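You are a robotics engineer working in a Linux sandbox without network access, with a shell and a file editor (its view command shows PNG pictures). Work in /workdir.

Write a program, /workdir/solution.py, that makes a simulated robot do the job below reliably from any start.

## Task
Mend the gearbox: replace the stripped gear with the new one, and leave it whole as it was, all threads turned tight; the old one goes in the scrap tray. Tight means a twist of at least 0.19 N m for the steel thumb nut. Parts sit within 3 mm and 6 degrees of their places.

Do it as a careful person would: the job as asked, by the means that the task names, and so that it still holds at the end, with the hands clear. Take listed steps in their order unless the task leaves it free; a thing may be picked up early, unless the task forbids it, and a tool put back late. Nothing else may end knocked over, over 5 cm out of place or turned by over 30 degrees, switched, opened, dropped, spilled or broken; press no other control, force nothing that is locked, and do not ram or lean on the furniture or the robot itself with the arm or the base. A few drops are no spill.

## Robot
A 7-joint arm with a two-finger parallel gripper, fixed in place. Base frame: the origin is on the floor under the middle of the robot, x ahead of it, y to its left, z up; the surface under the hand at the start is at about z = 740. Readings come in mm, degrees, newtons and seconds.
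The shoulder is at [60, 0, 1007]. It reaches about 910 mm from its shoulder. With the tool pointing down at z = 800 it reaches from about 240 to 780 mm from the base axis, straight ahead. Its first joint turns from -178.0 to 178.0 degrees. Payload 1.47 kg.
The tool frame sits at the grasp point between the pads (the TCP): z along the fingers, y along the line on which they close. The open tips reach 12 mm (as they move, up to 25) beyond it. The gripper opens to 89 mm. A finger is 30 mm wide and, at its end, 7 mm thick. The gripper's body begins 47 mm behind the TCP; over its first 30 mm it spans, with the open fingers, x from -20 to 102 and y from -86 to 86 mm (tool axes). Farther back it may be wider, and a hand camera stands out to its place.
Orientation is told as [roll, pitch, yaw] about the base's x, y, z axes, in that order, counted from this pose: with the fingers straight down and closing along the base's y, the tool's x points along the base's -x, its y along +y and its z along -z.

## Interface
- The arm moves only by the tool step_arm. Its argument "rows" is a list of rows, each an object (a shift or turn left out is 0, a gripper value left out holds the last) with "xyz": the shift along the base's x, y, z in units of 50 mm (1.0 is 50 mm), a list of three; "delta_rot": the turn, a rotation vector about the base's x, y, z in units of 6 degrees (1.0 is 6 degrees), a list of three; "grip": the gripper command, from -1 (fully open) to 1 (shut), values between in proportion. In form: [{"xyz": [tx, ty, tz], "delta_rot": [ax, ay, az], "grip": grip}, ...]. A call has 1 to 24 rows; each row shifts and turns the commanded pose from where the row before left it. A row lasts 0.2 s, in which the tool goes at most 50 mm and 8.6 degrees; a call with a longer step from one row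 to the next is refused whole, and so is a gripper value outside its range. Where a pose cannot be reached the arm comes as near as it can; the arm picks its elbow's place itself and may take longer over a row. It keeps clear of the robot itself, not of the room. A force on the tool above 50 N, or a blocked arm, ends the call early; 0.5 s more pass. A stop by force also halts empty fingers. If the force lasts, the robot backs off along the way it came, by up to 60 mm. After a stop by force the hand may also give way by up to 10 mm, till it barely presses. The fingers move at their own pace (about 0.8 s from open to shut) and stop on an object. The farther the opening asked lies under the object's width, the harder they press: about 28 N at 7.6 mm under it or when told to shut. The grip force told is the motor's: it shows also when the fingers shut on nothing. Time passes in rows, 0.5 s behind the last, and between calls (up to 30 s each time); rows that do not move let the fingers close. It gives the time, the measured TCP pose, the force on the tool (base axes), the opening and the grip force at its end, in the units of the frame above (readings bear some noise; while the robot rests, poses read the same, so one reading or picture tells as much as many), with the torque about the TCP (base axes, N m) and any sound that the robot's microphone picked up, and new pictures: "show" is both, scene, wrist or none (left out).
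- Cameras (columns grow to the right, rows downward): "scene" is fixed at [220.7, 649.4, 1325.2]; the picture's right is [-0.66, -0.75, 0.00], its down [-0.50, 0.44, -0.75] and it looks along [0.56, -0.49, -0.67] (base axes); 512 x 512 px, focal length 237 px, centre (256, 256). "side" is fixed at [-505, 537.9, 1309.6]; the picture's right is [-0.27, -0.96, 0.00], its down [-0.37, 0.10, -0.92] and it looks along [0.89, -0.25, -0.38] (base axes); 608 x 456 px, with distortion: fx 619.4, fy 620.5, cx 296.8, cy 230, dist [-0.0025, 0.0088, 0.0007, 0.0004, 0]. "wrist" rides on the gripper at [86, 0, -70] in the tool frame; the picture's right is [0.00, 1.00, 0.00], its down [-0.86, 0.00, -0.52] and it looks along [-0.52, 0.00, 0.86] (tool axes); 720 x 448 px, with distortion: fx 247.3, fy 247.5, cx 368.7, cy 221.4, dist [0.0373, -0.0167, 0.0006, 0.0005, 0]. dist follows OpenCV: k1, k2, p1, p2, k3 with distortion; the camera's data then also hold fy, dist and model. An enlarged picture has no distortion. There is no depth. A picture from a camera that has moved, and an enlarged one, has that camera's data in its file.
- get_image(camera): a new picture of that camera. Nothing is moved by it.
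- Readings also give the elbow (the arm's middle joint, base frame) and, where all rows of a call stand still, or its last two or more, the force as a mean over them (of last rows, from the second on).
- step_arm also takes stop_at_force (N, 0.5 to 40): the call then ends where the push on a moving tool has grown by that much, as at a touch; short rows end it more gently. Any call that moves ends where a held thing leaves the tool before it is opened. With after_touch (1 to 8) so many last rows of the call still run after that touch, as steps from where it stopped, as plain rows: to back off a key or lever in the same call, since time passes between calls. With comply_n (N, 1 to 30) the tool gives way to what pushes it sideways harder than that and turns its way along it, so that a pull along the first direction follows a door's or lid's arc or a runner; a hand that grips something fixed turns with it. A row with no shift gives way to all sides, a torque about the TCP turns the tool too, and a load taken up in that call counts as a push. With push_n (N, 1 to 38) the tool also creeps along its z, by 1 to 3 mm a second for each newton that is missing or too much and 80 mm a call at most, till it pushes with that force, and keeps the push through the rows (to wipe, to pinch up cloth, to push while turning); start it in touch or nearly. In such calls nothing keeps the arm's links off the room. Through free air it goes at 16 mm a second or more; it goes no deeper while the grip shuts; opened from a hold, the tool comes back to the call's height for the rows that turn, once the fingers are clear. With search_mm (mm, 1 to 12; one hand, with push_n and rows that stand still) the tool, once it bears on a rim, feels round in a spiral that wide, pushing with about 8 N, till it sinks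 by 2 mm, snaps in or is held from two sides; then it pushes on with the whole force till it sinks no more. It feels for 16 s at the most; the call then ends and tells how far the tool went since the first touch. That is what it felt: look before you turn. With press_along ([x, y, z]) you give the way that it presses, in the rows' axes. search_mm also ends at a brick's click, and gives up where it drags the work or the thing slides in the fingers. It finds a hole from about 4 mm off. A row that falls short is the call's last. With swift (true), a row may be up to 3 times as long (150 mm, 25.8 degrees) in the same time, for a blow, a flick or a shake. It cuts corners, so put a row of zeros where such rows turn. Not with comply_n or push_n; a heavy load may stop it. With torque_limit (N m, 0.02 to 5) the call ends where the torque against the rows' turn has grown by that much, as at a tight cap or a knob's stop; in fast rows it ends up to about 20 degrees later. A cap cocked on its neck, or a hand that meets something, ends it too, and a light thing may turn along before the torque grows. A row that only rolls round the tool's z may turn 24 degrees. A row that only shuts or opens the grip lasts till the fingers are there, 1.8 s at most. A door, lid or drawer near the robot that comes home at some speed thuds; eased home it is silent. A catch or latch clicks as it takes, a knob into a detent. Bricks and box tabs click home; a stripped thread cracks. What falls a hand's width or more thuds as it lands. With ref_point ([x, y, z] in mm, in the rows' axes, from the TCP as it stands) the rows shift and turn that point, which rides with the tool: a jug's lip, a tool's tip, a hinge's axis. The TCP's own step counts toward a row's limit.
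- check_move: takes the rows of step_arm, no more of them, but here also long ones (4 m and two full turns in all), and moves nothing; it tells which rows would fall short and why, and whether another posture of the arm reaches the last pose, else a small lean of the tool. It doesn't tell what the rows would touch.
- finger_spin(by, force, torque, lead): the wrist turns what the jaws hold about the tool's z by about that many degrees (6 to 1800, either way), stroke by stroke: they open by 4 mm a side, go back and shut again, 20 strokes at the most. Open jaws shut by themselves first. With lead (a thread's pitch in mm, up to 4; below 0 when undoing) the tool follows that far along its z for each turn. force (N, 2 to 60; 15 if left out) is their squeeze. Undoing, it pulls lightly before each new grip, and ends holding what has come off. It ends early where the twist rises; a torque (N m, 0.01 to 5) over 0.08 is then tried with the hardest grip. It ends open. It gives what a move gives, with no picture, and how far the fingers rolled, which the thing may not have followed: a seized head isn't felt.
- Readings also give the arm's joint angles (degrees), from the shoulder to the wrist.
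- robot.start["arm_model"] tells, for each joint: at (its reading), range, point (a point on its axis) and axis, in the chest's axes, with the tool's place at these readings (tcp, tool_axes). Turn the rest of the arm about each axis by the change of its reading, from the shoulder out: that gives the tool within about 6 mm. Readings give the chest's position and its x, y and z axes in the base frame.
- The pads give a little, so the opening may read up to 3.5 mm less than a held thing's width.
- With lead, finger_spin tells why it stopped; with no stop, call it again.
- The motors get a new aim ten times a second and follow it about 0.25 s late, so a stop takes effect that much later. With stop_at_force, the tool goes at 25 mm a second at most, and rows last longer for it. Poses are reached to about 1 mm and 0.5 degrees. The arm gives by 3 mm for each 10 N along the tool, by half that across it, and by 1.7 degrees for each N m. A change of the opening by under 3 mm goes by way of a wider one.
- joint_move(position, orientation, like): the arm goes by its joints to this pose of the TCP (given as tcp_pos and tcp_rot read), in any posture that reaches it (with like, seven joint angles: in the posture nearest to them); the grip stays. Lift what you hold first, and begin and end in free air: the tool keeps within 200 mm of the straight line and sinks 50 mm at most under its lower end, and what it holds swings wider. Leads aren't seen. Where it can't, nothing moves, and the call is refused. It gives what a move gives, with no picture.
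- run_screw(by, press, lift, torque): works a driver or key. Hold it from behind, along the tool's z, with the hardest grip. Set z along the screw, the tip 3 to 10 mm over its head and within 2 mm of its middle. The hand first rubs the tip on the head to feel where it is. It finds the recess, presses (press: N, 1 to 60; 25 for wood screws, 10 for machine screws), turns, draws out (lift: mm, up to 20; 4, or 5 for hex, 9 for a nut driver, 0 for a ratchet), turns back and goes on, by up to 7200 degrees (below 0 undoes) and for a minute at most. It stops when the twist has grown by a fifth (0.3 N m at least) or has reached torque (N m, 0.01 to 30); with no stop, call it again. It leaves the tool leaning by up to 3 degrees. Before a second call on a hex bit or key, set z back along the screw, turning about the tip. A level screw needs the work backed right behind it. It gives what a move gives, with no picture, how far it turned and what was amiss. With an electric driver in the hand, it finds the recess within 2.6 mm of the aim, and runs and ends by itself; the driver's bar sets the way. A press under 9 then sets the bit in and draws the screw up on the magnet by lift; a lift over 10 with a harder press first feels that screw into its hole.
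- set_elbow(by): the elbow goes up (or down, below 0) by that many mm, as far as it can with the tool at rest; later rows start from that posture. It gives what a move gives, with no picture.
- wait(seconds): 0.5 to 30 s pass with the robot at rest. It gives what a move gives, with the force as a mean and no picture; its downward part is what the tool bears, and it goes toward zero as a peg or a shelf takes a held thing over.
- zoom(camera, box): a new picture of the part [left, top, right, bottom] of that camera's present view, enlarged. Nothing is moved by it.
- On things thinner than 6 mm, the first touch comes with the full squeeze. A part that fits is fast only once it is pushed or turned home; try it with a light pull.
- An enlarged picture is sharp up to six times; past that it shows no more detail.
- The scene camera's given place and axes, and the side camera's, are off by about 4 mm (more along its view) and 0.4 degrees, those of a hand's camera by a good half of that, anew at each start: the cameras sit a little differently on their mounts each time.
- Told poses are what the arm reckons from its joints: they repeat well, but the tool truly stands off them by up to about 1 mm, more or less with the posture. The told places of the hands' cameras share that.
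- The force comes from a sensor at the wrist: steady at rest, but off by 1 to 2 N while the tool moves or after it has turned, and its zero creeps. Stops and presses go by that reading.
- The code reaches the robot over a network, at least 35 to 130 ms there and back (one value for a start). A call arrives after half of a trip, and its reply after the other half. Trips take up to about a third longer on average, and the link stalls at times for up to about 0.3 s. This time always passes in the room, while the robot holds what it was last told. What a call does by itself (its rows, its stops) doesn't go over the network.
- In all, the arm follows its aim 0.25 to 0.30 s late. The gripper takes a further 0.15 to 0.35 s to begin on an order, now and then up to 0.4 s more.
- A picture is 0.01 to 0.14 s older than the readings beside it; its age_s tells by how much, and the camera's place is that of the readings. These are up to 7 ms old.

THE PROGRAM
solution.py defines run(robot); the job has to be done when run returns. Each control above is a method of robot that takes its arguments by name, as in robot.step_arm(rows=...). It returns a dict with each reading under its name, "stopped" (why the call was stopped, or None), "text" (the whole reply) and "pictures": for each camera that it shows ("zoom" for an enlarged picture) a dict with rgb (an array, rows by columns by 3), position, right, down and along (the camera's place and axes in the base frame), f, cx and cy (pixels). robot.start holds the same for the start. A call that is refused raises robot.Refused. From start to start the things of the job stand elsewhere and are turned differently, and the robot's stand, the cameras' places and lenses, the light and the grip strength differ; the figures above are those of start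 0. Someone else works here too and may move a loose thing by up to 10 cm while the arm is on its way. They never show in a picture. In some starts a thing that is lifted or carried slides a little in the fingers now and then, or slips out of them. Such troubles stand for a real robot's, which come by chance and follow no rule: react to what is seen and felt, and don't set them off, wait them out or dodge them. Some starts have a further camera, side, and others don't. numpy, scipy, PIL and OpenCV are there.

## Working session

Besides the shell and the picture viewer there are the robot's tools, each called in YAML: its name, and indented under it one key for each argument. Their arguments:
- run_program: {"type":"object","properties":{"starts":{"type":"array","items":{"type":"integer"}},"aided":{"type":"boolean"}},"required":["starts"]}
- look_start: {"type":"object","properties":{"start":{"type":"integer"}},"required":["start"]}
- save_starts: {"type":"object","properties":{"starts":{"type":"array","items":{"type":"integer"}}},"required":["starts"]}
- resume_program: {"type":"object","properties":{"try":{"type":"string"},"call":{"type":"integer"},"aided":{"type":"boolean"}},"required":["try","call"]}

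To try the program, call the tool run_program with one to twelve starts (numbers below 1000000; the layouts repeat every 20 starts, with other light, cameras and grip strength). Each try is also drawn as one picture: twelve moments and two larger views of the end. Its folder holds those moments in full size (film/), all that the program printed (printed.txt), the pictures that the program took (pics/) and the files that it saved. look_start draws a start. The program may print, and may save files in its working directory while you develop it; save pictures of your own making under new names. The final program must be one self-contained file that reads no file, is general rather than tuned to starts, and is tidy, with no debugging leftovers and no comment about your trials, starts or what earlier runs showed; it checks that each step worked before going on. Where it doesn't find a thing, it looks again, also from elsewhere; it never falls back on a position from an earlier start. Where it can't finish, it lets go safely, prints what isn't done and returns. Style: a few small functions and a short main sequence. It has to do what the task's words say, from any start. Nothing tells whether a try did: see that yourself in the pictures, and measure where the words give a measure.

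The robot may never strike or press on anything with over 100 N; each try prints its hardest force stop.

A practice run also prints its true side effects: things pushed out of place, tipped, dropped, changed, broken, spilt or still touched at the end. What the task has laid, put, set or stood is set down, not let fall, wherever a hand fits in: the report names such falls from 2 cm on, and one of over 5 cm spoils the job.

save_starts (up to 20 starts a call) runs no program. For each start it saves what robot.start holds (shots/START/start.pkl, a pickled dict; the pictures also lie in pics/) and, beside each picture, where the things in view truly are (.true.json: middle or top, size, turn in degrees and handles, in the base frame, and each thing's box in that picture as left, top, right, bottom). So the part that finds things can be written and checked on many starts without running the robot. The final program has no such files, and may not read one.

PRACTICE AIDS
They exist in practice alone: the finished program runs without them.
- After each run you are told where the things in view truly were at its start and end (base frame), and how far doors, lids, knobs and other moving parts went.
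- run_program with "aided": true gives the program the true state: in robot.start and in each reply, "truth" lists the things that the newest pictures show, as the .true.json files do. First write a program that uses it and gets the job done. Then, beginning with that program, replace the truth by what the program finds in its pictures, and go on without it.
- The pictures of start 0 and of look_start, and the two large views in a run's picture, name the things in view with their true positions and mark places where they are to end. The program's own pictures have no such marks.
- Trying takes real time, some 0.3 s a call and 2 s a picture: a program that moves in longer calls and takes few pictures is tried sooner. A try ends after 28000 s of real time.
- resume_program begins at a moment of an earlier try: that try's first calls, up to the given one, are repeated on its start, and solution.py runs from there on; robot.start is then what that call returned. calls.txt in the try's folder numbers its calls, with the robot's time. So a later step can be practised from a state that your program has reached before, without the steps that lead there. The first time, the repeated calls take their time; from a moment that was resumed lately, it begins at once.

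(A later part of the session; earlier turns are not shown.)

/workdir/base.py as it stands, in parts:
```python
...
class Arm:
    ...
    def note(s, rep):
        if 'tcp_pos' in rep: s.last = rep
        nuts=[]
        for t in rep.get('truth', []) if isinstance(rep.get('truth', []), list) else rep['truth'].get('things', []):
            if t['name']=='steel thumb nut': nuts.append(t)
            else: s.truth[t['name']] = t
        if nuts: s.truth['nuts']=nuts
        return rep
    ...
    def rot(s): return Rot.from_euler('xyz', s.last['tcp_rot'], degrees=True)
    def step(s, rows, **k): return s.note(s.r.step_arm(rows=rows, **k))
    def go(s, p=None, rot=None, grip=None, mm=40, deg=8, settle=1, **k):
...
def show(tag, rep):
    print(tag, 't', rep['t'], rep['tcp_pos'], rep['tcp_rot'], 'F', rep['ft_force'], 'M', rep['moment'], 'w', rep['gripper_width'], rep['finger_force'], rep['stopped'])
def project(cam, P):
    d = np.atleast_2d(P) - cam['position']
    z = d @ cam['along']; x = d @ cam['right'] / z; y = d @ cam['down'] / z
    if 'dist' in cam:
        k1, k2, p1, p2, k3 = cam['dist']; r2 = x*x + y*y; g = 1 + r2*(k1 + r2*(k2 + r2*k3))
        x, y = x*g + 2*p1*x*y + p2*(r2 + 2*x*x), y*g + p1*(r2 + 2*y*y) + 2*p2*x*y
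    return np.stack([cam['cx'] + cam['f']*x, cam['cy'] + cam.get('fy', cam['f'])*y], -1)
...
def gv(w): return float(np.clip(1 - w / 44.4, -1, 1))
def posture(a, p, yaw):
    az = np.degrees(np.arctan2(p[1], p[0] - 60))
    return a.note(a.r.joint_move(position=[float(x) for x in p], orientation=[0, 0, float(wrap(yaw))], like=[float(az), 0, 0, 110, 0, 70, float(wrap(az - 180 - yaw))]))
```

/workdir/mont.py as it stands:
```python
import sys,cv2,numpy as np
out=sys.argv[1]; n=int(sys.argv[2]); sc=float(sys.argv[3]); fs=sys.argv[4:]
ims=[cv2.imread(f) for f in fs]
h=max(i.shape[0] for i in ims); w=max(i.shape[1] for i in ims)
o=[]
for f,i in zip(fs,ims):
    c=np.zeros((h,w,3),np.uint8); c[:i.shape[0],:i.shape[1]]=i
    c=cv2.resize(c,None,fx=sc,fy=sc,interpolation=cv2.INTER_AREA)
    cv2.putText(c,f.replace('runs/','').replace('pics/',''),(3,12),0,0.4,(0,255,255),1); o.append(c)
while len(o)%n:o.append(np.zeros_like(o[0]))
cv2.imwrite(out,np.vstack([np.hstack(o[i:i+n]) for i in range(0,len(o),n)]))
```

run_program:
  starts: [9]
  aided: true

```text
start 9: the program ran to its end; ended at 236 s after 35 calls; force stops 0; side effects: gb nut1 is still touched; picture: runs/003_start9/film.png
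truly, at the start (base frame, mm): gearbox housing middle [382.0, -31.0, 784.0], turned -81.0 degrees; brass pinion middle [369.0, 12.0, 796.0], turned -81.0 degrees; large gear middle [381.0, -64.0, 796.0], turned -81.0 degrees; new gear middle [490.0, -102.0, 759.0], turned 175.0 degrees; gear cover middle [376.0, -32.0, 815.0], turned -81.0 degrees; steel thumb nut middle [365.0, 37.0, 817.0], turned -81.0 degrees; steel thumb nut middle [387.0, -100.0, 817.0], turned -81.0 degrees; stripped gear middle [375.0, -20.0, 796.0], turned -81.0 degrees; scrap top [444.0, 145.0, 755.0], turned -84.0 degrees; brown work mat middle [411.0, -65.0, 745.0], turned -84.0 degrees; scrap tray middle [444.0, 145.0, 765.0], turned -84.0 degrees; gearbox leaflet middle [741.0, 3.0, 873.0], turned -103.0 degrees
truly, at the end (base frame, mm): gearbox housing middle [382.0, -31.0, 784.0], turned -81.0 degrees; brass pinion middle [369.0, 12.0, 796.0], turned -81.0 degrees; large gear middle [381.0, -64.0, 796.0], turned -81.0 degrees; new gear middle [490.0, -102.0, 759.0], turned 175.0 degrees; gear cover middle [376.0, -32.0, 815.0], turned -81.0 degrees; steel thumb nut middle [365.0, 37.0, 817.0], turned -81.0 degrees; steel thumb nut middle [387.0, -99.0, 859.0], turned -1.0 degrees; stripped gear middle [375.0, -20.0, 796.0], turned -81.0 degrees; scrap top [444.0, 145.0, 755.0], turned -84.0 degrees; brown work mat middle [411.0, -65.0, 745.0], turned -84.0 degrees; scrap tray middle [444.0, 145.0, 765.0], turned -84.0 degrees; gearbox leaflet middle [741.0, 3.0, 873.0], turned -103.0 degrees
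14.0], 'yaw': -81.0, 'tilt': 0, 'foot_top_z': [810.0, 824.0]}, {'name': 'steel thumb nut', 'centre': [387.0, -100.0, 819.0], 'size': [25.0, 24.0, 14.0], 'yaw': -1.0, 'tilt': 0, 'foot_top_z': [812.0, 826.0]}]
t: 171.6
tcp_pos: [386.7, -99.6, 844.0]
tcp_rot: [0.2, 0.1, -0.8]
ft_force: [0.1, -0.5, 0.4]
mean force: [-0.06, -0.45, 0.46]
moment: [0.07, 0.02, -0.01]
gripper_width: 36.0
finger_force: 0.1
joint angles: [39.6, -22.7, -58.4, 151.6, -27.7, 44.4, -175.3]
elbow: [21.1, -90.1, 1287.9]
chest position: [-0.0, -0.1, 1006.9]
chest axes: [[1.0, 0.0, 0.0], [0.0, 1.0, 0.0], [0.0, 0.0, 1.0]]
fingers rolled: -720.0
strokes: 5 dict_keys(['stopped', 'text', 't', 'tcp_pos', 'tcp_rot', 'ft_force', 'mean force', 'moment', 'gripper_width', 'finger_force', 'joint angles', 'elbow', 'chest position', 'chest axes', 'fingers rolled', 'strokes', 'truth', 'pictures'])
[{'name': 'steel thumb nut', 'centre': [365.0, 37.0, 817.0], 'size': [25.0, 24.0, 14.0], 'yaw': -81.0, 'tilt': 0, 'foot_top_z': [810.0, 824.0]}, {'name': 'steel thumb nut', 'centre': [387.0, -100.0, 821.0], 'size': [25.0, 24.0, 14.0], 'yaw': -1.0, 'tilt': 0, 'foot_top_z': [814.0, 828.0]}]
t: 232.8
tcp_pos: [385.8, -99.4, 851.2]
tcp_rot: [0.0, 0.1, -0.6]
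ft_force: [0.1, -0.4, 0.2]
moment: [0.06, 0.02, -0.02]
gripper_width: 23.6
finger_force: 27.8
joint angles: [42.1, -26.4, -60.4, 150.9, -31.6, 47.6, -172.3]
elbow: [11.2, -106.1, 1280.8]
chest position: [-0.0, -0.1, 1006.9]
chest axes: [[1.0, 0.0, 0.0], [0.0, 1.0, 0.0], [0.0, 0.0, 1.0]]
fingers rolled: -720.0
strokes: 5
stopped: it has come off its thread and is still held dict_keys(['stopped', 'text', 't', 'tcp_pos', 'tcp_rot', 'ft_force', 'moment', 'gripper_width', 'finger_force', 'joint angles', 'elbow', 'chest position', 'chest axes', 'fingers rolled', 'strokes', 'truth', 'pictures'])
[{'name': 'steel thumb nut', 'centre': [365.0, 37.0, 817.0], 'size': [25.0, 24.0, 14.0], 'yaw': -81.0, 'tilt': 0, 'foot_top_z': [810.0, 824.0]}, {'name': 'steel thumb nut', 'centre': [387.0, -100.0, 828.0], 'size': [25.0, 24.0, 14.0], 'yaw': -1.0, 'tilt': 1, 'foot_top_z': [821.0, 835.0]}]
lift t 235.5 [386.2, -99.2, 882.1] [0.0, 0.1, -0.6] F [0.0, 0.0, -0.4] M [0.0, -0.01, 0.0] w 23.6 27.7 None
[{'name': 'steel thumb nut', 'centre': [365.0, 37.0, 817.0], 'size': [25.0, 24.0, 14.0], 'yaw': -81.0, 'tilt': 0, 'foot_top_z': [810.0, 824.0]}, {'name': 'steel thumb nut', 'centre': [387.0, -99.0, 859.0], 'size': [25.0, 24.0, 14.0], 'yaw': -1.0, 'tilt': 1, 'foot_top_z': [852.0, 866.0]}]
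```

```bash
cd /workdir; grep -v -e chest -e elbow -e '^\[{' runs/003_start9/printed.txt | cut -c1-170 | head -70; ls runs/003_start9/pics | grep png | tr '\n' ' '; python3 mont.py my/m.png 2 0.9 $(ls runs/003_start9/pics/*.png | sed -n '4p;5p;10p;11p')
```

```text
t: 2.3
tcp_pos: [376.2, -32.0, 1014.5]
tcp_rot: [-0.3, -0.1, -81.3]
ft_force: [0.0, 0.1, -0.3]
moment: [-0.02, 0.01, 0.01]
gripper_width: 88.8
finger_force: 0.1
joint angles: [-4.5, -31.4, -0.9, 137.9, -0.7, 73.8, -103.8]
touch 88 t 11.6 [422.0, -196.2, 763.0] [0.0, -0.2, -81.0] F [0.4, 0.1, 0.5] M [-0.01, 0.06, 0.0] w 88.8 0.1 stopped in row 22: the force on the tool changed by as much as
touch 60 t 16.9 [422.4, -196.8, 771.8] [-0.1, 0.2, -81.0] F [0.0, -0.2, 0.2] M [0.01, 0.0, 0.01] w 60.0 0.2 stopped in row 13: the force on the tool changed by as much as
touch 43 t 21.8 [423.0, -196.6, 774.6] [0.0, -0.3, -81.0] F [-0.2, 0.0, 0.7] M [-0.02, 0.0, 0.01] w 42.8 0.6 stopped in row 11: the force on the tool changed by as much a
touch 32 t 26.4 [421.8, -197.1, 775.7] [-0.1, 0.2, -81.0] F [0.0, 0.0, 0.0] M [-0.01, 0.0, 0.0] w 32.0 0.2 stopped in row 9: the force on the tool changed by as much as w
touch 24 t 30.6 [423.0, -196.7, 775.8] [0.0, 0.2, -81.0] F [0.1, -0.1, 0.3] M [0.0, 0.01, 0.0] w 24.0 0.2 stopped in row 9: the force on the tool changed by as much as wa
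touch 14 t 35.3 [422.2, -196.9, 776.2] [0.1, -0.3, -81.0] F [0.0, 0.0, 0.2] M [0.0, 0.0, 0.0] w 14.0 0.1 stopped in row 9: the force on the tool changed by as much as was
touch 6 t 39.9 [422.0, -196.6, 775.6] [-0.1, 0.2, -81.0] F [-0.3, 0.4, 0.6] M [-0.05, -0.03, 0.0] w 6.0 0.1 stopped in row 10: the force on the tool changed by as much as
t: 39.9
tcp_pos: [422.0, -196.6, 775.6]
tcp_rot: [-0.1, 0.2, -81.0]
ft_force: [-0.3, 0.4, 0.6]
moment: [-0.05, -0.03, 0.0]
gripper_width: 6.0
finger_force: 0.1
joint angles: [-11.7, 10.8, -16.2, 140.9, 6.4, 29.0, -132.3]
joints allow a turn about the tool's z of: [350.0, -50.0]
stopped in row 10: the force on the tool changed by as much as was asked; the commanded pose now lies on the row's line, as far along as the tool got
at nut t 44.2 [387.3, -99.9, 837.9] [-0.3, -0.2, -81.1] F [-0.1, 0.2, 0.2] M [-0.03, -0.02, 0.0] w 40.0 0.0 None
grip t 45.6 [386.7, -100.2, 837.8] [-0.4, -0.1, -81.1] F [-2.7, -0.4, 0.8] M [-0.03, 0.03, 0.0] w 23.6 28.3 None
t: 108.5
tcp_pos: [387.1, -99.2, 841.0]
tcp_rot: [-0.4, -0.1, -0.9]
ft_force: [0.2, -0.3, 0.3]
mean force: [0.19, -0.3, 0.35]
moment: [0.04, 0.03, -0.01]
gripper_width: 36.0
finger_force: 0.0
joint angles: [38.6, -21.5, -57.3, 152.0, -27.4, 43.2, -175.2]
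fingers rolled: -800.0
t: 171.6
tcp_pos: [386.7, -99.6, 844.0]
tcp_rot: [0.2, 0.1, -0.8]
ft_force: [0.1, -0.5, 0.4]
mean force: [-0.06, -0.45, 0.46]
moment: [0.07, 0.02, -0.01]
gripper_width: 36.0
finger_force: 0.1
joint angles: [39.6, -22.7, -58.4, 151.6, -27.7, 44.4, -175.3]
fingers rolled: -720.0
t: 232.8
tcp_pos: [385.8, -99.4, 851.2]
tcp_rot: [0.0, 0.1, -0.6]
ft_force: [0.1, -0.4, 0.2]
moment: [0.06, 0.02, -0.02]
gripper_width: 23.6
finger_force: 27.8
joint angles: [42.1, -26.4, -60.4, 150.9, -31.6, 47.6, -172.3]
fingers rolled: -720.0
strokes: 5
lift t 235.5 [386.2, -99.2, 882.1] [0.0, 0.1, -0.6] F [0.0, 0.0, -0.4] M [0.0, -0.01, 0.0] w 23.6 27.7 None
000_scene.png 000_side.png 000_wrist.png 032_wrist.png 033_wrist.png 037_wrist.png 040_wrist.png 043_wrist.png 044_wrist.png 045_zoom.png 
```

View /workdir/my/m.png

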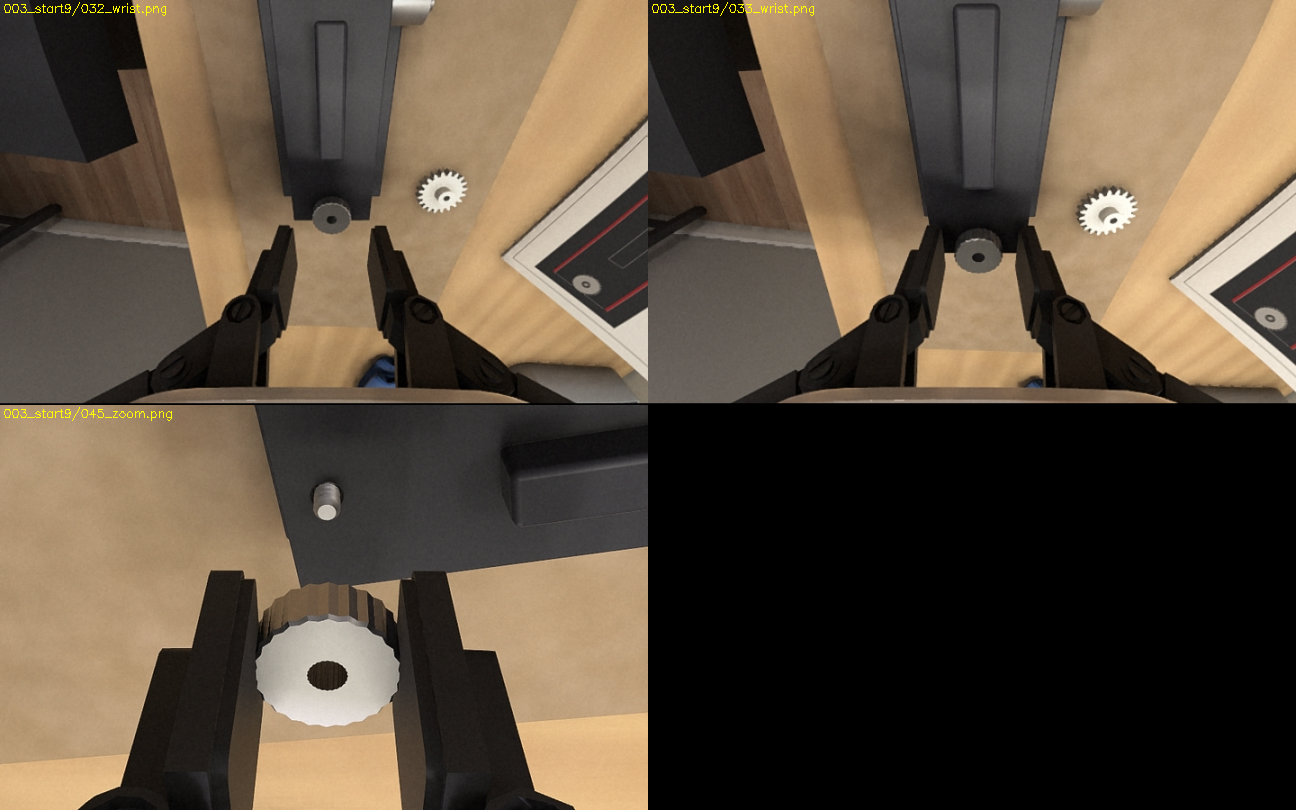

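```bash
cd /workdir; sed -i "s/rep\['finger_force'\], rep\['stopped'\])/rep['finger_force'], 'q', [round(x) for x in rep['joint angles']], (rep['stopped'] or '')[:60], rep.get('sound',''))/" base.py; cat base.py > solution.py; cat >> solution.py <<'E'
def run(robot):
    a = Arm(robot)
    c = np.array([376,-31.6,815]); yaw = -81
    ex = np.array([np.cos(np.radians(yaw)), np.sin(np.radians(yaw)), 0]); ey = np.cross([0,0,1], ex)
    park = c + 140*ex + 0*ey
    a.go([*park[:2], 880], yaw)
    a.go([*park[:2], 790], yaw)
    rep = a.go([*park[:2], 770], yaw, mm=1.5, stop_at_force=3); show('set', rep)
    rep = a.step([{'grip': gv(40)}], show='wrist')
    a.go([*park[:2], 900], yaw)
    n = c - 69.5*ex
    rep = posture(a, [*n[:2], 900], yaw); show('posture', rep)
    for i in range(4):
        rep = a.go([*n[:2], 880], yaw); show('servo', rep)
    print(n)
    q7 = rep['joint angles'][6]
    def roll(d, dz=0, rate=23.9, **k):
        m = int(np.ceil(abs(d)/rate))
        return a.step([{'delta_rot':[0,0,-d/m/6], 'xyz':[0,0,dz/m/50]}]*m, **k)
    rep = roll(150 - q7); show('roll', rep)
    try:
        rep = roll(-300, 0.8); show('roll', rep)
    except robot.Refused as e:
        print(e); rep = roll(-300); show('roll', rep)
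    rep = roll(300); show('roll', rep)
    rep = a.go([*n[:2], 838], None, mm=10); show('at nut', rep)
    for i in range(2):
        rep = a.step([{'grip': 1}]); show('grip', rep)
        for j in range(3):
            rep = roll(-100); show('undo', rep)
        rep = a.step([{'grip': gv(34)}]); show('open', rep)
        rep = roll(300); show('back', rep)
        rep = a.step([{'xyz':[0,0,0.83/50]}], show='wrist'); print(a.truth['nuts'])
E
```

```text
(no output)
```

resume_program:
  try: "003_start9"
  call: 35
  aided: true

```text
start 9: the program ran to its end; ended at 284 s after 28 calls; force stops 0; side effects: none; picture: runs/004_start9/film.png
truly, at the start (base frame, mm): gearbox housing middle [382.0, -31.0, 784.0], turned -81.0 degrees; brass pinion middle [369.0, 12.0, 796.0], turned -81.0 degrees; large gear middle [381.0, -64.0, 796.0], turned -81.0 degrees; new gear middle [490.0, -102.0, 759.0], turned 175.0 degrees; gear cover middle [376.0, -32.0, 815.0], turned -81.0 degrees; steel thumb nut middle [365.0, 37.0, 817.0], turned -81.0 degrees; steel thumb nut middle [387.0, -100.0, 817.0], turned -81.0 degrees; stripped gear middle [375.0, -20.0, 796.0], turned -81.0 degrees; scrap top [444.0, 145.0, 755.0], turned -84.0 degrees; brown work mat middle [411.0, -65.0, 745.0], turned -84.0 degrees; scrap tray middle [444.0, 145.0, 765.0], turned -84.0 degrees; gearbox leaflet middle [741.0, 3.0, 873.0], turned -103.0 degrees
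truly, at the end (base frame, mm): gearbox housing middle [382.0, -31.0, 784.0], turned -81.0 degrees; brass pinion middle [369.0, 12.0, 796.0], turned -81.0 degrees; large gear middle [381.0, -64.0, 796.0], turned -81.0 degrees; new gear middle [490.0, -102.0, 759.0], turned 175.0 degrees; gear cover middle [376.0, -32.0, 815.0], turned -81.0 degrees; steel thumb nut middle [365.0, 37.0, 819.0], turned 160.0 degrees; steel thumb nut middle [398.0, -171.0, 758.0], turned -82.0 degrees; stripped gear middle [375.0, -20.0, 796.0], turned -81.0 degrees; scrap top [444.0, 145.0, 755.0], turned -84.0 degrees; brown work mat middle [411.0, -65.0, 745.0], turned -84.0 degrees; scrap tray middle [444.0, 145.0, 765.0], turned -84.0 degrees; gearbox leaflet middle [741.0, 3.0, 873.0], turned -103.0 degrees
-0.4] M [-0.01, 0.01, -0.01] w 40.0 0.0 q [-7, -26, 14, 156, 8, 49, 131]  
at nut t 262.1 [364.3, 36.8, 838.6] [-0.2, 0.2, 50.5] F [-0.2, -0.2, 0.0] M [0.04, -0.02, -0.01] w 40.0 0.0 q [-7, -20, 15, 160, 8, 40, 131]  
grip t 263.4 [364.3, 36.8, 838.6] [-0.2, 0.2, 50.5] F [0.0, -0.4, 0.0] M [0.05, 0.0, 0.0] w 24.8 28.1 q [-7, -20, 15, 160, 8, 40, 131]  
undo t 265.0 [364.6, 36.7, 838.9] [-0.2, 0.2, 150.6] F [-0.2, 0.1, -0.2] M [0.0, -0.01, 0.03] w 24.8 27.6 q [8, -19, -1, 160, -1, 39, 37]  
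undo t 266.5 [364.8, 36.7, 839.2] [-0.4, 0.2, -109.0] F [-1.1, -0.2, 2.5] M [0.0, -0.01, 0.0] w 24.8 27.7 q [24, -20, -18, 159, -9, 40, -58]  
undo t 268.2 [364.6, 36.7, 839.4] [-0.1, 0.2, -8.9] F [-1.2, -0.4, 3.0] M [0.04, 0.0, -0.04] w 24.8 28.1 q [42, -23, -37, 159, -21, 42, -148]  
open t 269.3 [364.5, 36.8, 838.0] [-0.2, 0.2, -9.3] F [0.1, -0.4, -0.4] M [0.07, 0.01, -0.01] w 33.5 0.1 q [41, -23, -37, 159, -21, 42, -148]  
back t 272.5 [364.6, 37.1, 837.9] [-0.2, 0.0, 50.2] F [-0.3, -0.2, -0.3] M [0.04, -0.04, 0.0] w 33.5 0.0 q [-8, -20, 16, 160, 8, 40, 131]  
[{'name': 'steel thumb nut', 'centre': [365.0, 37.0, 818.0], 'size': [25.0, 24.0, 14.0], 'yaw': -141.0, 'tilt': 0, 'foot_top_z': [811.0, 825.0]}, {'name': 'steel thumb nut', 'centre': [398.0, -171.0, 758.0], 'size': [25.0, 24.0, 14.0], 'yaw': -82.0, 'tilt': 0, 'foot_top_z': [751.0, 765.0]}]
grip t 274.6 [364.6, 37.0, 839.4] [-0.2, 0.0, 50.5] F [0.2, -0.2, -0.2] M [0.03, 0.02, -0.02] w 24.8 28.2 q [-7, -20, 16, 160, 8, 40, 131]  
undo t 276.2 [364.5, 36.8, 839.7] [-0.2, -0.1, 150.5] F [-0.1, 0.0, -0.3] M [0.02, -0.01, -0.02] w 24.8 28.2 q [8, -19, -1, 160, 0, 40, 36]  
undo t 277.8 [364.7, 36.6, 840.0] [-0.3, 0.1, -109.3] F [0.0, 0.1, 1.5] M [-0.01, 0.09, 0.0] w 24.8 27.9 q [23, -20, -18, 159, -9, 40, -57]  
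undo t 279.3 [364.8, 36.8, 840.3] [-0.3, 0.2, -9.1] F [-0.7, -0.7, 2.9] M [0.01, 0.05, -0.04] w 24.8 27.4 q [41, -23, -37, 159, -21, 42, -148]  
open t 280.5 [364.9, 36.9, 839.2] [-0.3, 0.2, -9.5] F [0.3, -0.4, -0.3] M [0.07, 0.05, -0.01] w 33.5 0.1 q [41, -23, -37, 159, -21, 42, -148]  
back t 283.6 [364.4, 37.4, 839.2] [-0.4, 0.0, 50.1] F [0.0, -0.2, -0.1] M [0.04, 0.0, 0.0] w 33.5 0.0 q [-8, -20, 16, 160, 8, 40, 131]  
[{'name': 'steel thumb nut', 'centre': [365.0, 37.0, 819.0], 'size': [25.0, 24.0, 14.0], 'yaw': 160.0, 'tilt': 0, 'foot_top_z': [812.0, 826.0]}, {'name': 'steel thumb nut', 'centre': [398.0, -171.0, 758.0], 'size': [25.0, 24.0, 14.0], 'yaw': -82.0, 'tilt': 0, 'foot_top_z': [751.0, 765.0]}]
```

```bash
cd /workdir; cat $(ls -d runs/* | tail -1)/printed.txt | cut -c1-220
```

```text
set t 242.2 [397.2, -169.8, 781.0] [0.1, 0.1, -81.0] F [0.2, 0.1, 0.3] M [0.01, 0.02, 0.0] w 23.6 28.0 q [35, 9, -60, 148, 16, 29, -138] stopped in row 9: the force on the tool changed by as much a 
posture t 246.8 [365.5, 36.3, 900.8] [0.0, 0.1, -81.1] F [-0.1, 0.0, -0.3] M [0.0, -0.02, -0.01] w 40.0 0.0 q [35, -31, -28, 154, -17, 55, -78]  
servo t 248.5 [365.0, 38.0, 879.1] [0.0, 0.1, -81.1] F [0.1, 0.0, -0.2] M [0.01, 0.01, 0.0] w 40.0 0.1 q [35, -28, -28, 156, -17, 50, -78]  
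servo t 249.5 [365.4, 37.0, 880.5] [0.1, -0.1, -80.9] F [-0.1, -0.2, -0.1] M [0.04, -0.01, 0.0] w 40.0 0.0 q [35, -28, -28, 156, -17, 51, -79]  
servo t 250.5 [364.5, 36.4, 879.4] [0.1, -0.2, -80.9] F [0.1, 0.1, -0.2] M [0.0, 0.01, 0.0] w 40.0 0.1 q [35, -28, -28, 156, -17, 50, -79]  
servo t 251.4 [365.3, 37.8, 880.6] [0.1, -0.2, -80.9] F [-0.1, -0.1, -0.4] M [0.01, -0.02, 0.0] w 40.0 0.0 q [35, -28, -28, 156, -17, 51, -78]  
[365.12780468  37.04433967 815.        ]
roll t 254.0 [365.3, 37.6, 880.1] [-0.2, 0.1, 50.4] F [0.0, -0.2, -0.4] M [0.03, 0.0, 0.0] w 40.0 0.1 q [-7, -26, 14, 156, 8, 49, 130]  
roll t 257.1 [365.6, 37.9, 882.0] [0.0, -0.1, -9.0] F [0.3, -0.3, -0.2] M [0.05, 0.03, -0.01] w 40.0 0.0 q [48, -33, -41, 155, -26, 54, -143]  
roll t 260.3 [365.6, 37.6, 881.0] [-0.3, 0.2, 50.2] F [0.1, 0.1, -0.4] M [-0.01, 0.01, -0.01] w 40.0 0.0 q [-7, -26, 14, 156, 8, 49, 131]  
at nut t 262.1 [364.3, 36.8, 838.6] [-0.2, 0.2, 50.5] F [-0.2, -0.2, 0.0] M [0.04, -0.02, -0.01] w 40.0 0.0 q [-7, -20, 15, 160, 8, 40, 131]  
grip t 263.4 [364.3, 36.8, 838.6] [-0.2, 0.2, 50.5] F [0.0, -0.4, 0.0] M [0.05, 0.0, 0.0] w 24.8 28.1 q [-7, -20, 15, 160, 8, 40, 131]  
undo t 265.0 [364.6, 36.7, 838.9] [-0.2, 0.2, 150.6] F [-0.2, 0.1, -0.2] M [0.0, -0.01, 0.03] w 24.8 27.6 q [8, -19, -1, 160, -1, 39, 37]  
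undo t 266.5 [364.8, 36.7, 839.2] [-0.4, 0.2, -109.0] F [-1.1, -0.2, 2.5] M [0.0, -0.01, 0.0] w 24.8 27.7 q [24, -20, -18, 159, -9, 40, -58]  
undo t 268.2 [364.6, 36.7, 839.4] [-0.1, 0.2, -8.9] F [-1.2, -0.4, 3.0] M [0.04, 0.0, -0.04] w 24.8 28.1 q [42, -23, -37, 159, -21, 42, -148]  
open t 269.3 [364.5, 36.8, 838.0] [-0.2, 0.2, -9.3] F [0.1, -0.4, -0.4] M [0.07, 0.01, -0.01] w 33.5 0.1 q [41, -23, -37, 159, -21, 42, -148]  
back t 272.5 [364.6, 37.1, 837.9] [-0.2, 0.0, 50.2] F [-0.3, -0.2, -0.3] M [0.04, -0.04, 0.0] w 33.5 0.0 q [-8, -20, 16, 160, 8, 40, 131]  
[{'name': 'steel thumb nut', 'centre': [365.0, 37.0, 818.0], 'size': [25.0, 24.0, 14.0], 'yaw': -141.0, 'tilt': 0, 'foot_top_z': [811.0, 825.0]}, {'name': 'steel thumb nut', 'centre': [398.0, -171.0, 758.0], 'size': [25.
grip t 274.6 [364.6, 37.0, 839.4] [-0.2, 0.0, 50.5] F [0.2, -0.2, -0.2] M [0.03, 0.02, -0.02] w 24.8 28.2 q [-7, -20, 16, 160, 8, 40, 131]  
undo t 276.2 [364.5, 36.8, 839.7] [-0.2, -0.1, 150.5] F [-0.1, 0.0, -0.3] M [0.02, -0.01, -0.02] w 24.8 28.2 q [8, -19, -1, 160, 0, 40, 36]  
undo t 277.8 [364.7, 36.6, 840.0] [-0.3, 0.1, -109.3] F [0.0, 0.1, 1.5] M [-0.01, 0.09, 0.0] w 24.8 27.9 q [23, -20, -18, 159, -9, 40, -57]  
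undo t 279.3 [364.8, 36.8, 840.3] [-0.3, 0.2, -9.1] F [-0.7, -0.7, 2.9] M [0.01, 0.05, -0.04] w 24.8 27.4 q [41, -23, -37, 159, -21, 42, -148]  
open t 280.5 [364.9, 36.9, 839.2] [-0.3, 0.2, -9.5] F [0.3, -0.4, -0.3] M [0.07, 0.05, -0.01] w 33.5 0.1 q [41, -23, -37, 159, -21, 42, -148]  
back t 283.6 [364.4, 37.4, 839.2] [-0.4, 0.0, 50.1] F [0.0, -0.2, -0.1] M [0.04, 0.0, 0.0] w 33.5 0.0 q [-8, -20, 16, 160, 8, 40, 131]  
[{'name': 'steel thumb nut', 'centre': [365.0, 37.0, 819.0], 'size': [25.0, 24.0, 14.0], 'yaw': 160.0, 'tilt': 0, 'foot_top_z': [812.0, 826.0]}, {'name': 'steel thumb nut', 'centre': [398.0, -171.0, 758.0], 'size': [25.0
```

```bash
cd /workdir; cat base.py > solution.py; cat >> solution.py <<'E'
import pickle
def zoom_pts(a, cam, P, pad=6):
    uv = project(cam, P); lo = np.maximum(uv.min(0) - pad, 0); hi = np.minimum(uv.max(0) + pad, [720, 448])
    return a.note(a.r.zoom(camera='wrist', box=[int(lo[0]), int(lo[1]), int(hi[0]), int(hi[1])]))
def run(robot):
    a = Arm(robot); data = {'start': robot.start, 'over': [], 'cal': [], 'gear': []}
    w = robot.start['pictures']['wrist']; R = a.rot.as_matrix()
    mount = {k: R.T @ w[k] for k in ('right', 'down', 'along')}; mp = R.T @ (w['position'] - a.pos)
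    def cam():
        R = a.rot.as_matrix(); return dict(w, position=a.pos + R @ mp, **{k: R @ v for k, v in mount.items()})
    def keep(k, rep): data[k].append((dict(a.last, pictures=None), list(rep['pictures'].values())[0]))
    c = np.array(a.truth['gear cover']['centre']); yaw = a.truth['gear cover']['yaw']
    ex = np.array([np.cos(np.radians(yaw)), np.sin(np.radians(yaw)), 0]); ey = np.cross([0,0,1], ex)
    az = np.degrees(np.arctan2(c[1], c[0]-60))
    def roll(d, **k):
        m = int(np.ceil(abs(d)/23.9))
        return a.step([{'delta_rot':[0,0,-d/m/6]}]*m + [{}], **k)
    rep = posture(a, [*c[:2], 1040], az - 180 + 135); show('posture', rep)
    keep('over', a.step([{}], show='wrist'))
    for i in range(3): keep('over', roll(90, show='wrist'))
    show('rolled', a.last)
    a.go([*c[:2], 880])
    for i in range(4):
        if i: roll(-90)
        keep('cal', zoom_pts(a, cam(), [c + i*85*ex + j*30*ey for i in (-1,1) for j in (-1,1)]))
    show('rolled', a.last)
    g = np.array(a.truth['new gear']['centre']); gaz = np.degrees(np.arctan2(g[1], g[0]-60))
    rep = a.go([*g[:2], 880], gaz - 60); show('gear', rep)
    for z in (880, 815):
        a.go([*g[:2], z])
        keep('gear', zoom_pts(a, cam(), [g + i*35*ex + j*35*ey for i in (-1,1) for j in (-1,1)])); print(a.truth['new gear'])
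    show('gear', a.last)
    data['truth'] = a.truth
    pickle.dump(data, open('data.pkl', 'wb'))
    if abs(c[0] - 561) < 2:
        for ax in range(3):
            out = []
            for d in [0, .3, .3, .3, .3, -.3, -.3, -.3, -.3]:
                v = [0, 0, 0]; v[ax] = d / 50
                out.append(a.step([{'xyz': v}])['tcp_pos'][ax])
            print(out)
E
```

```text
(no output)
```

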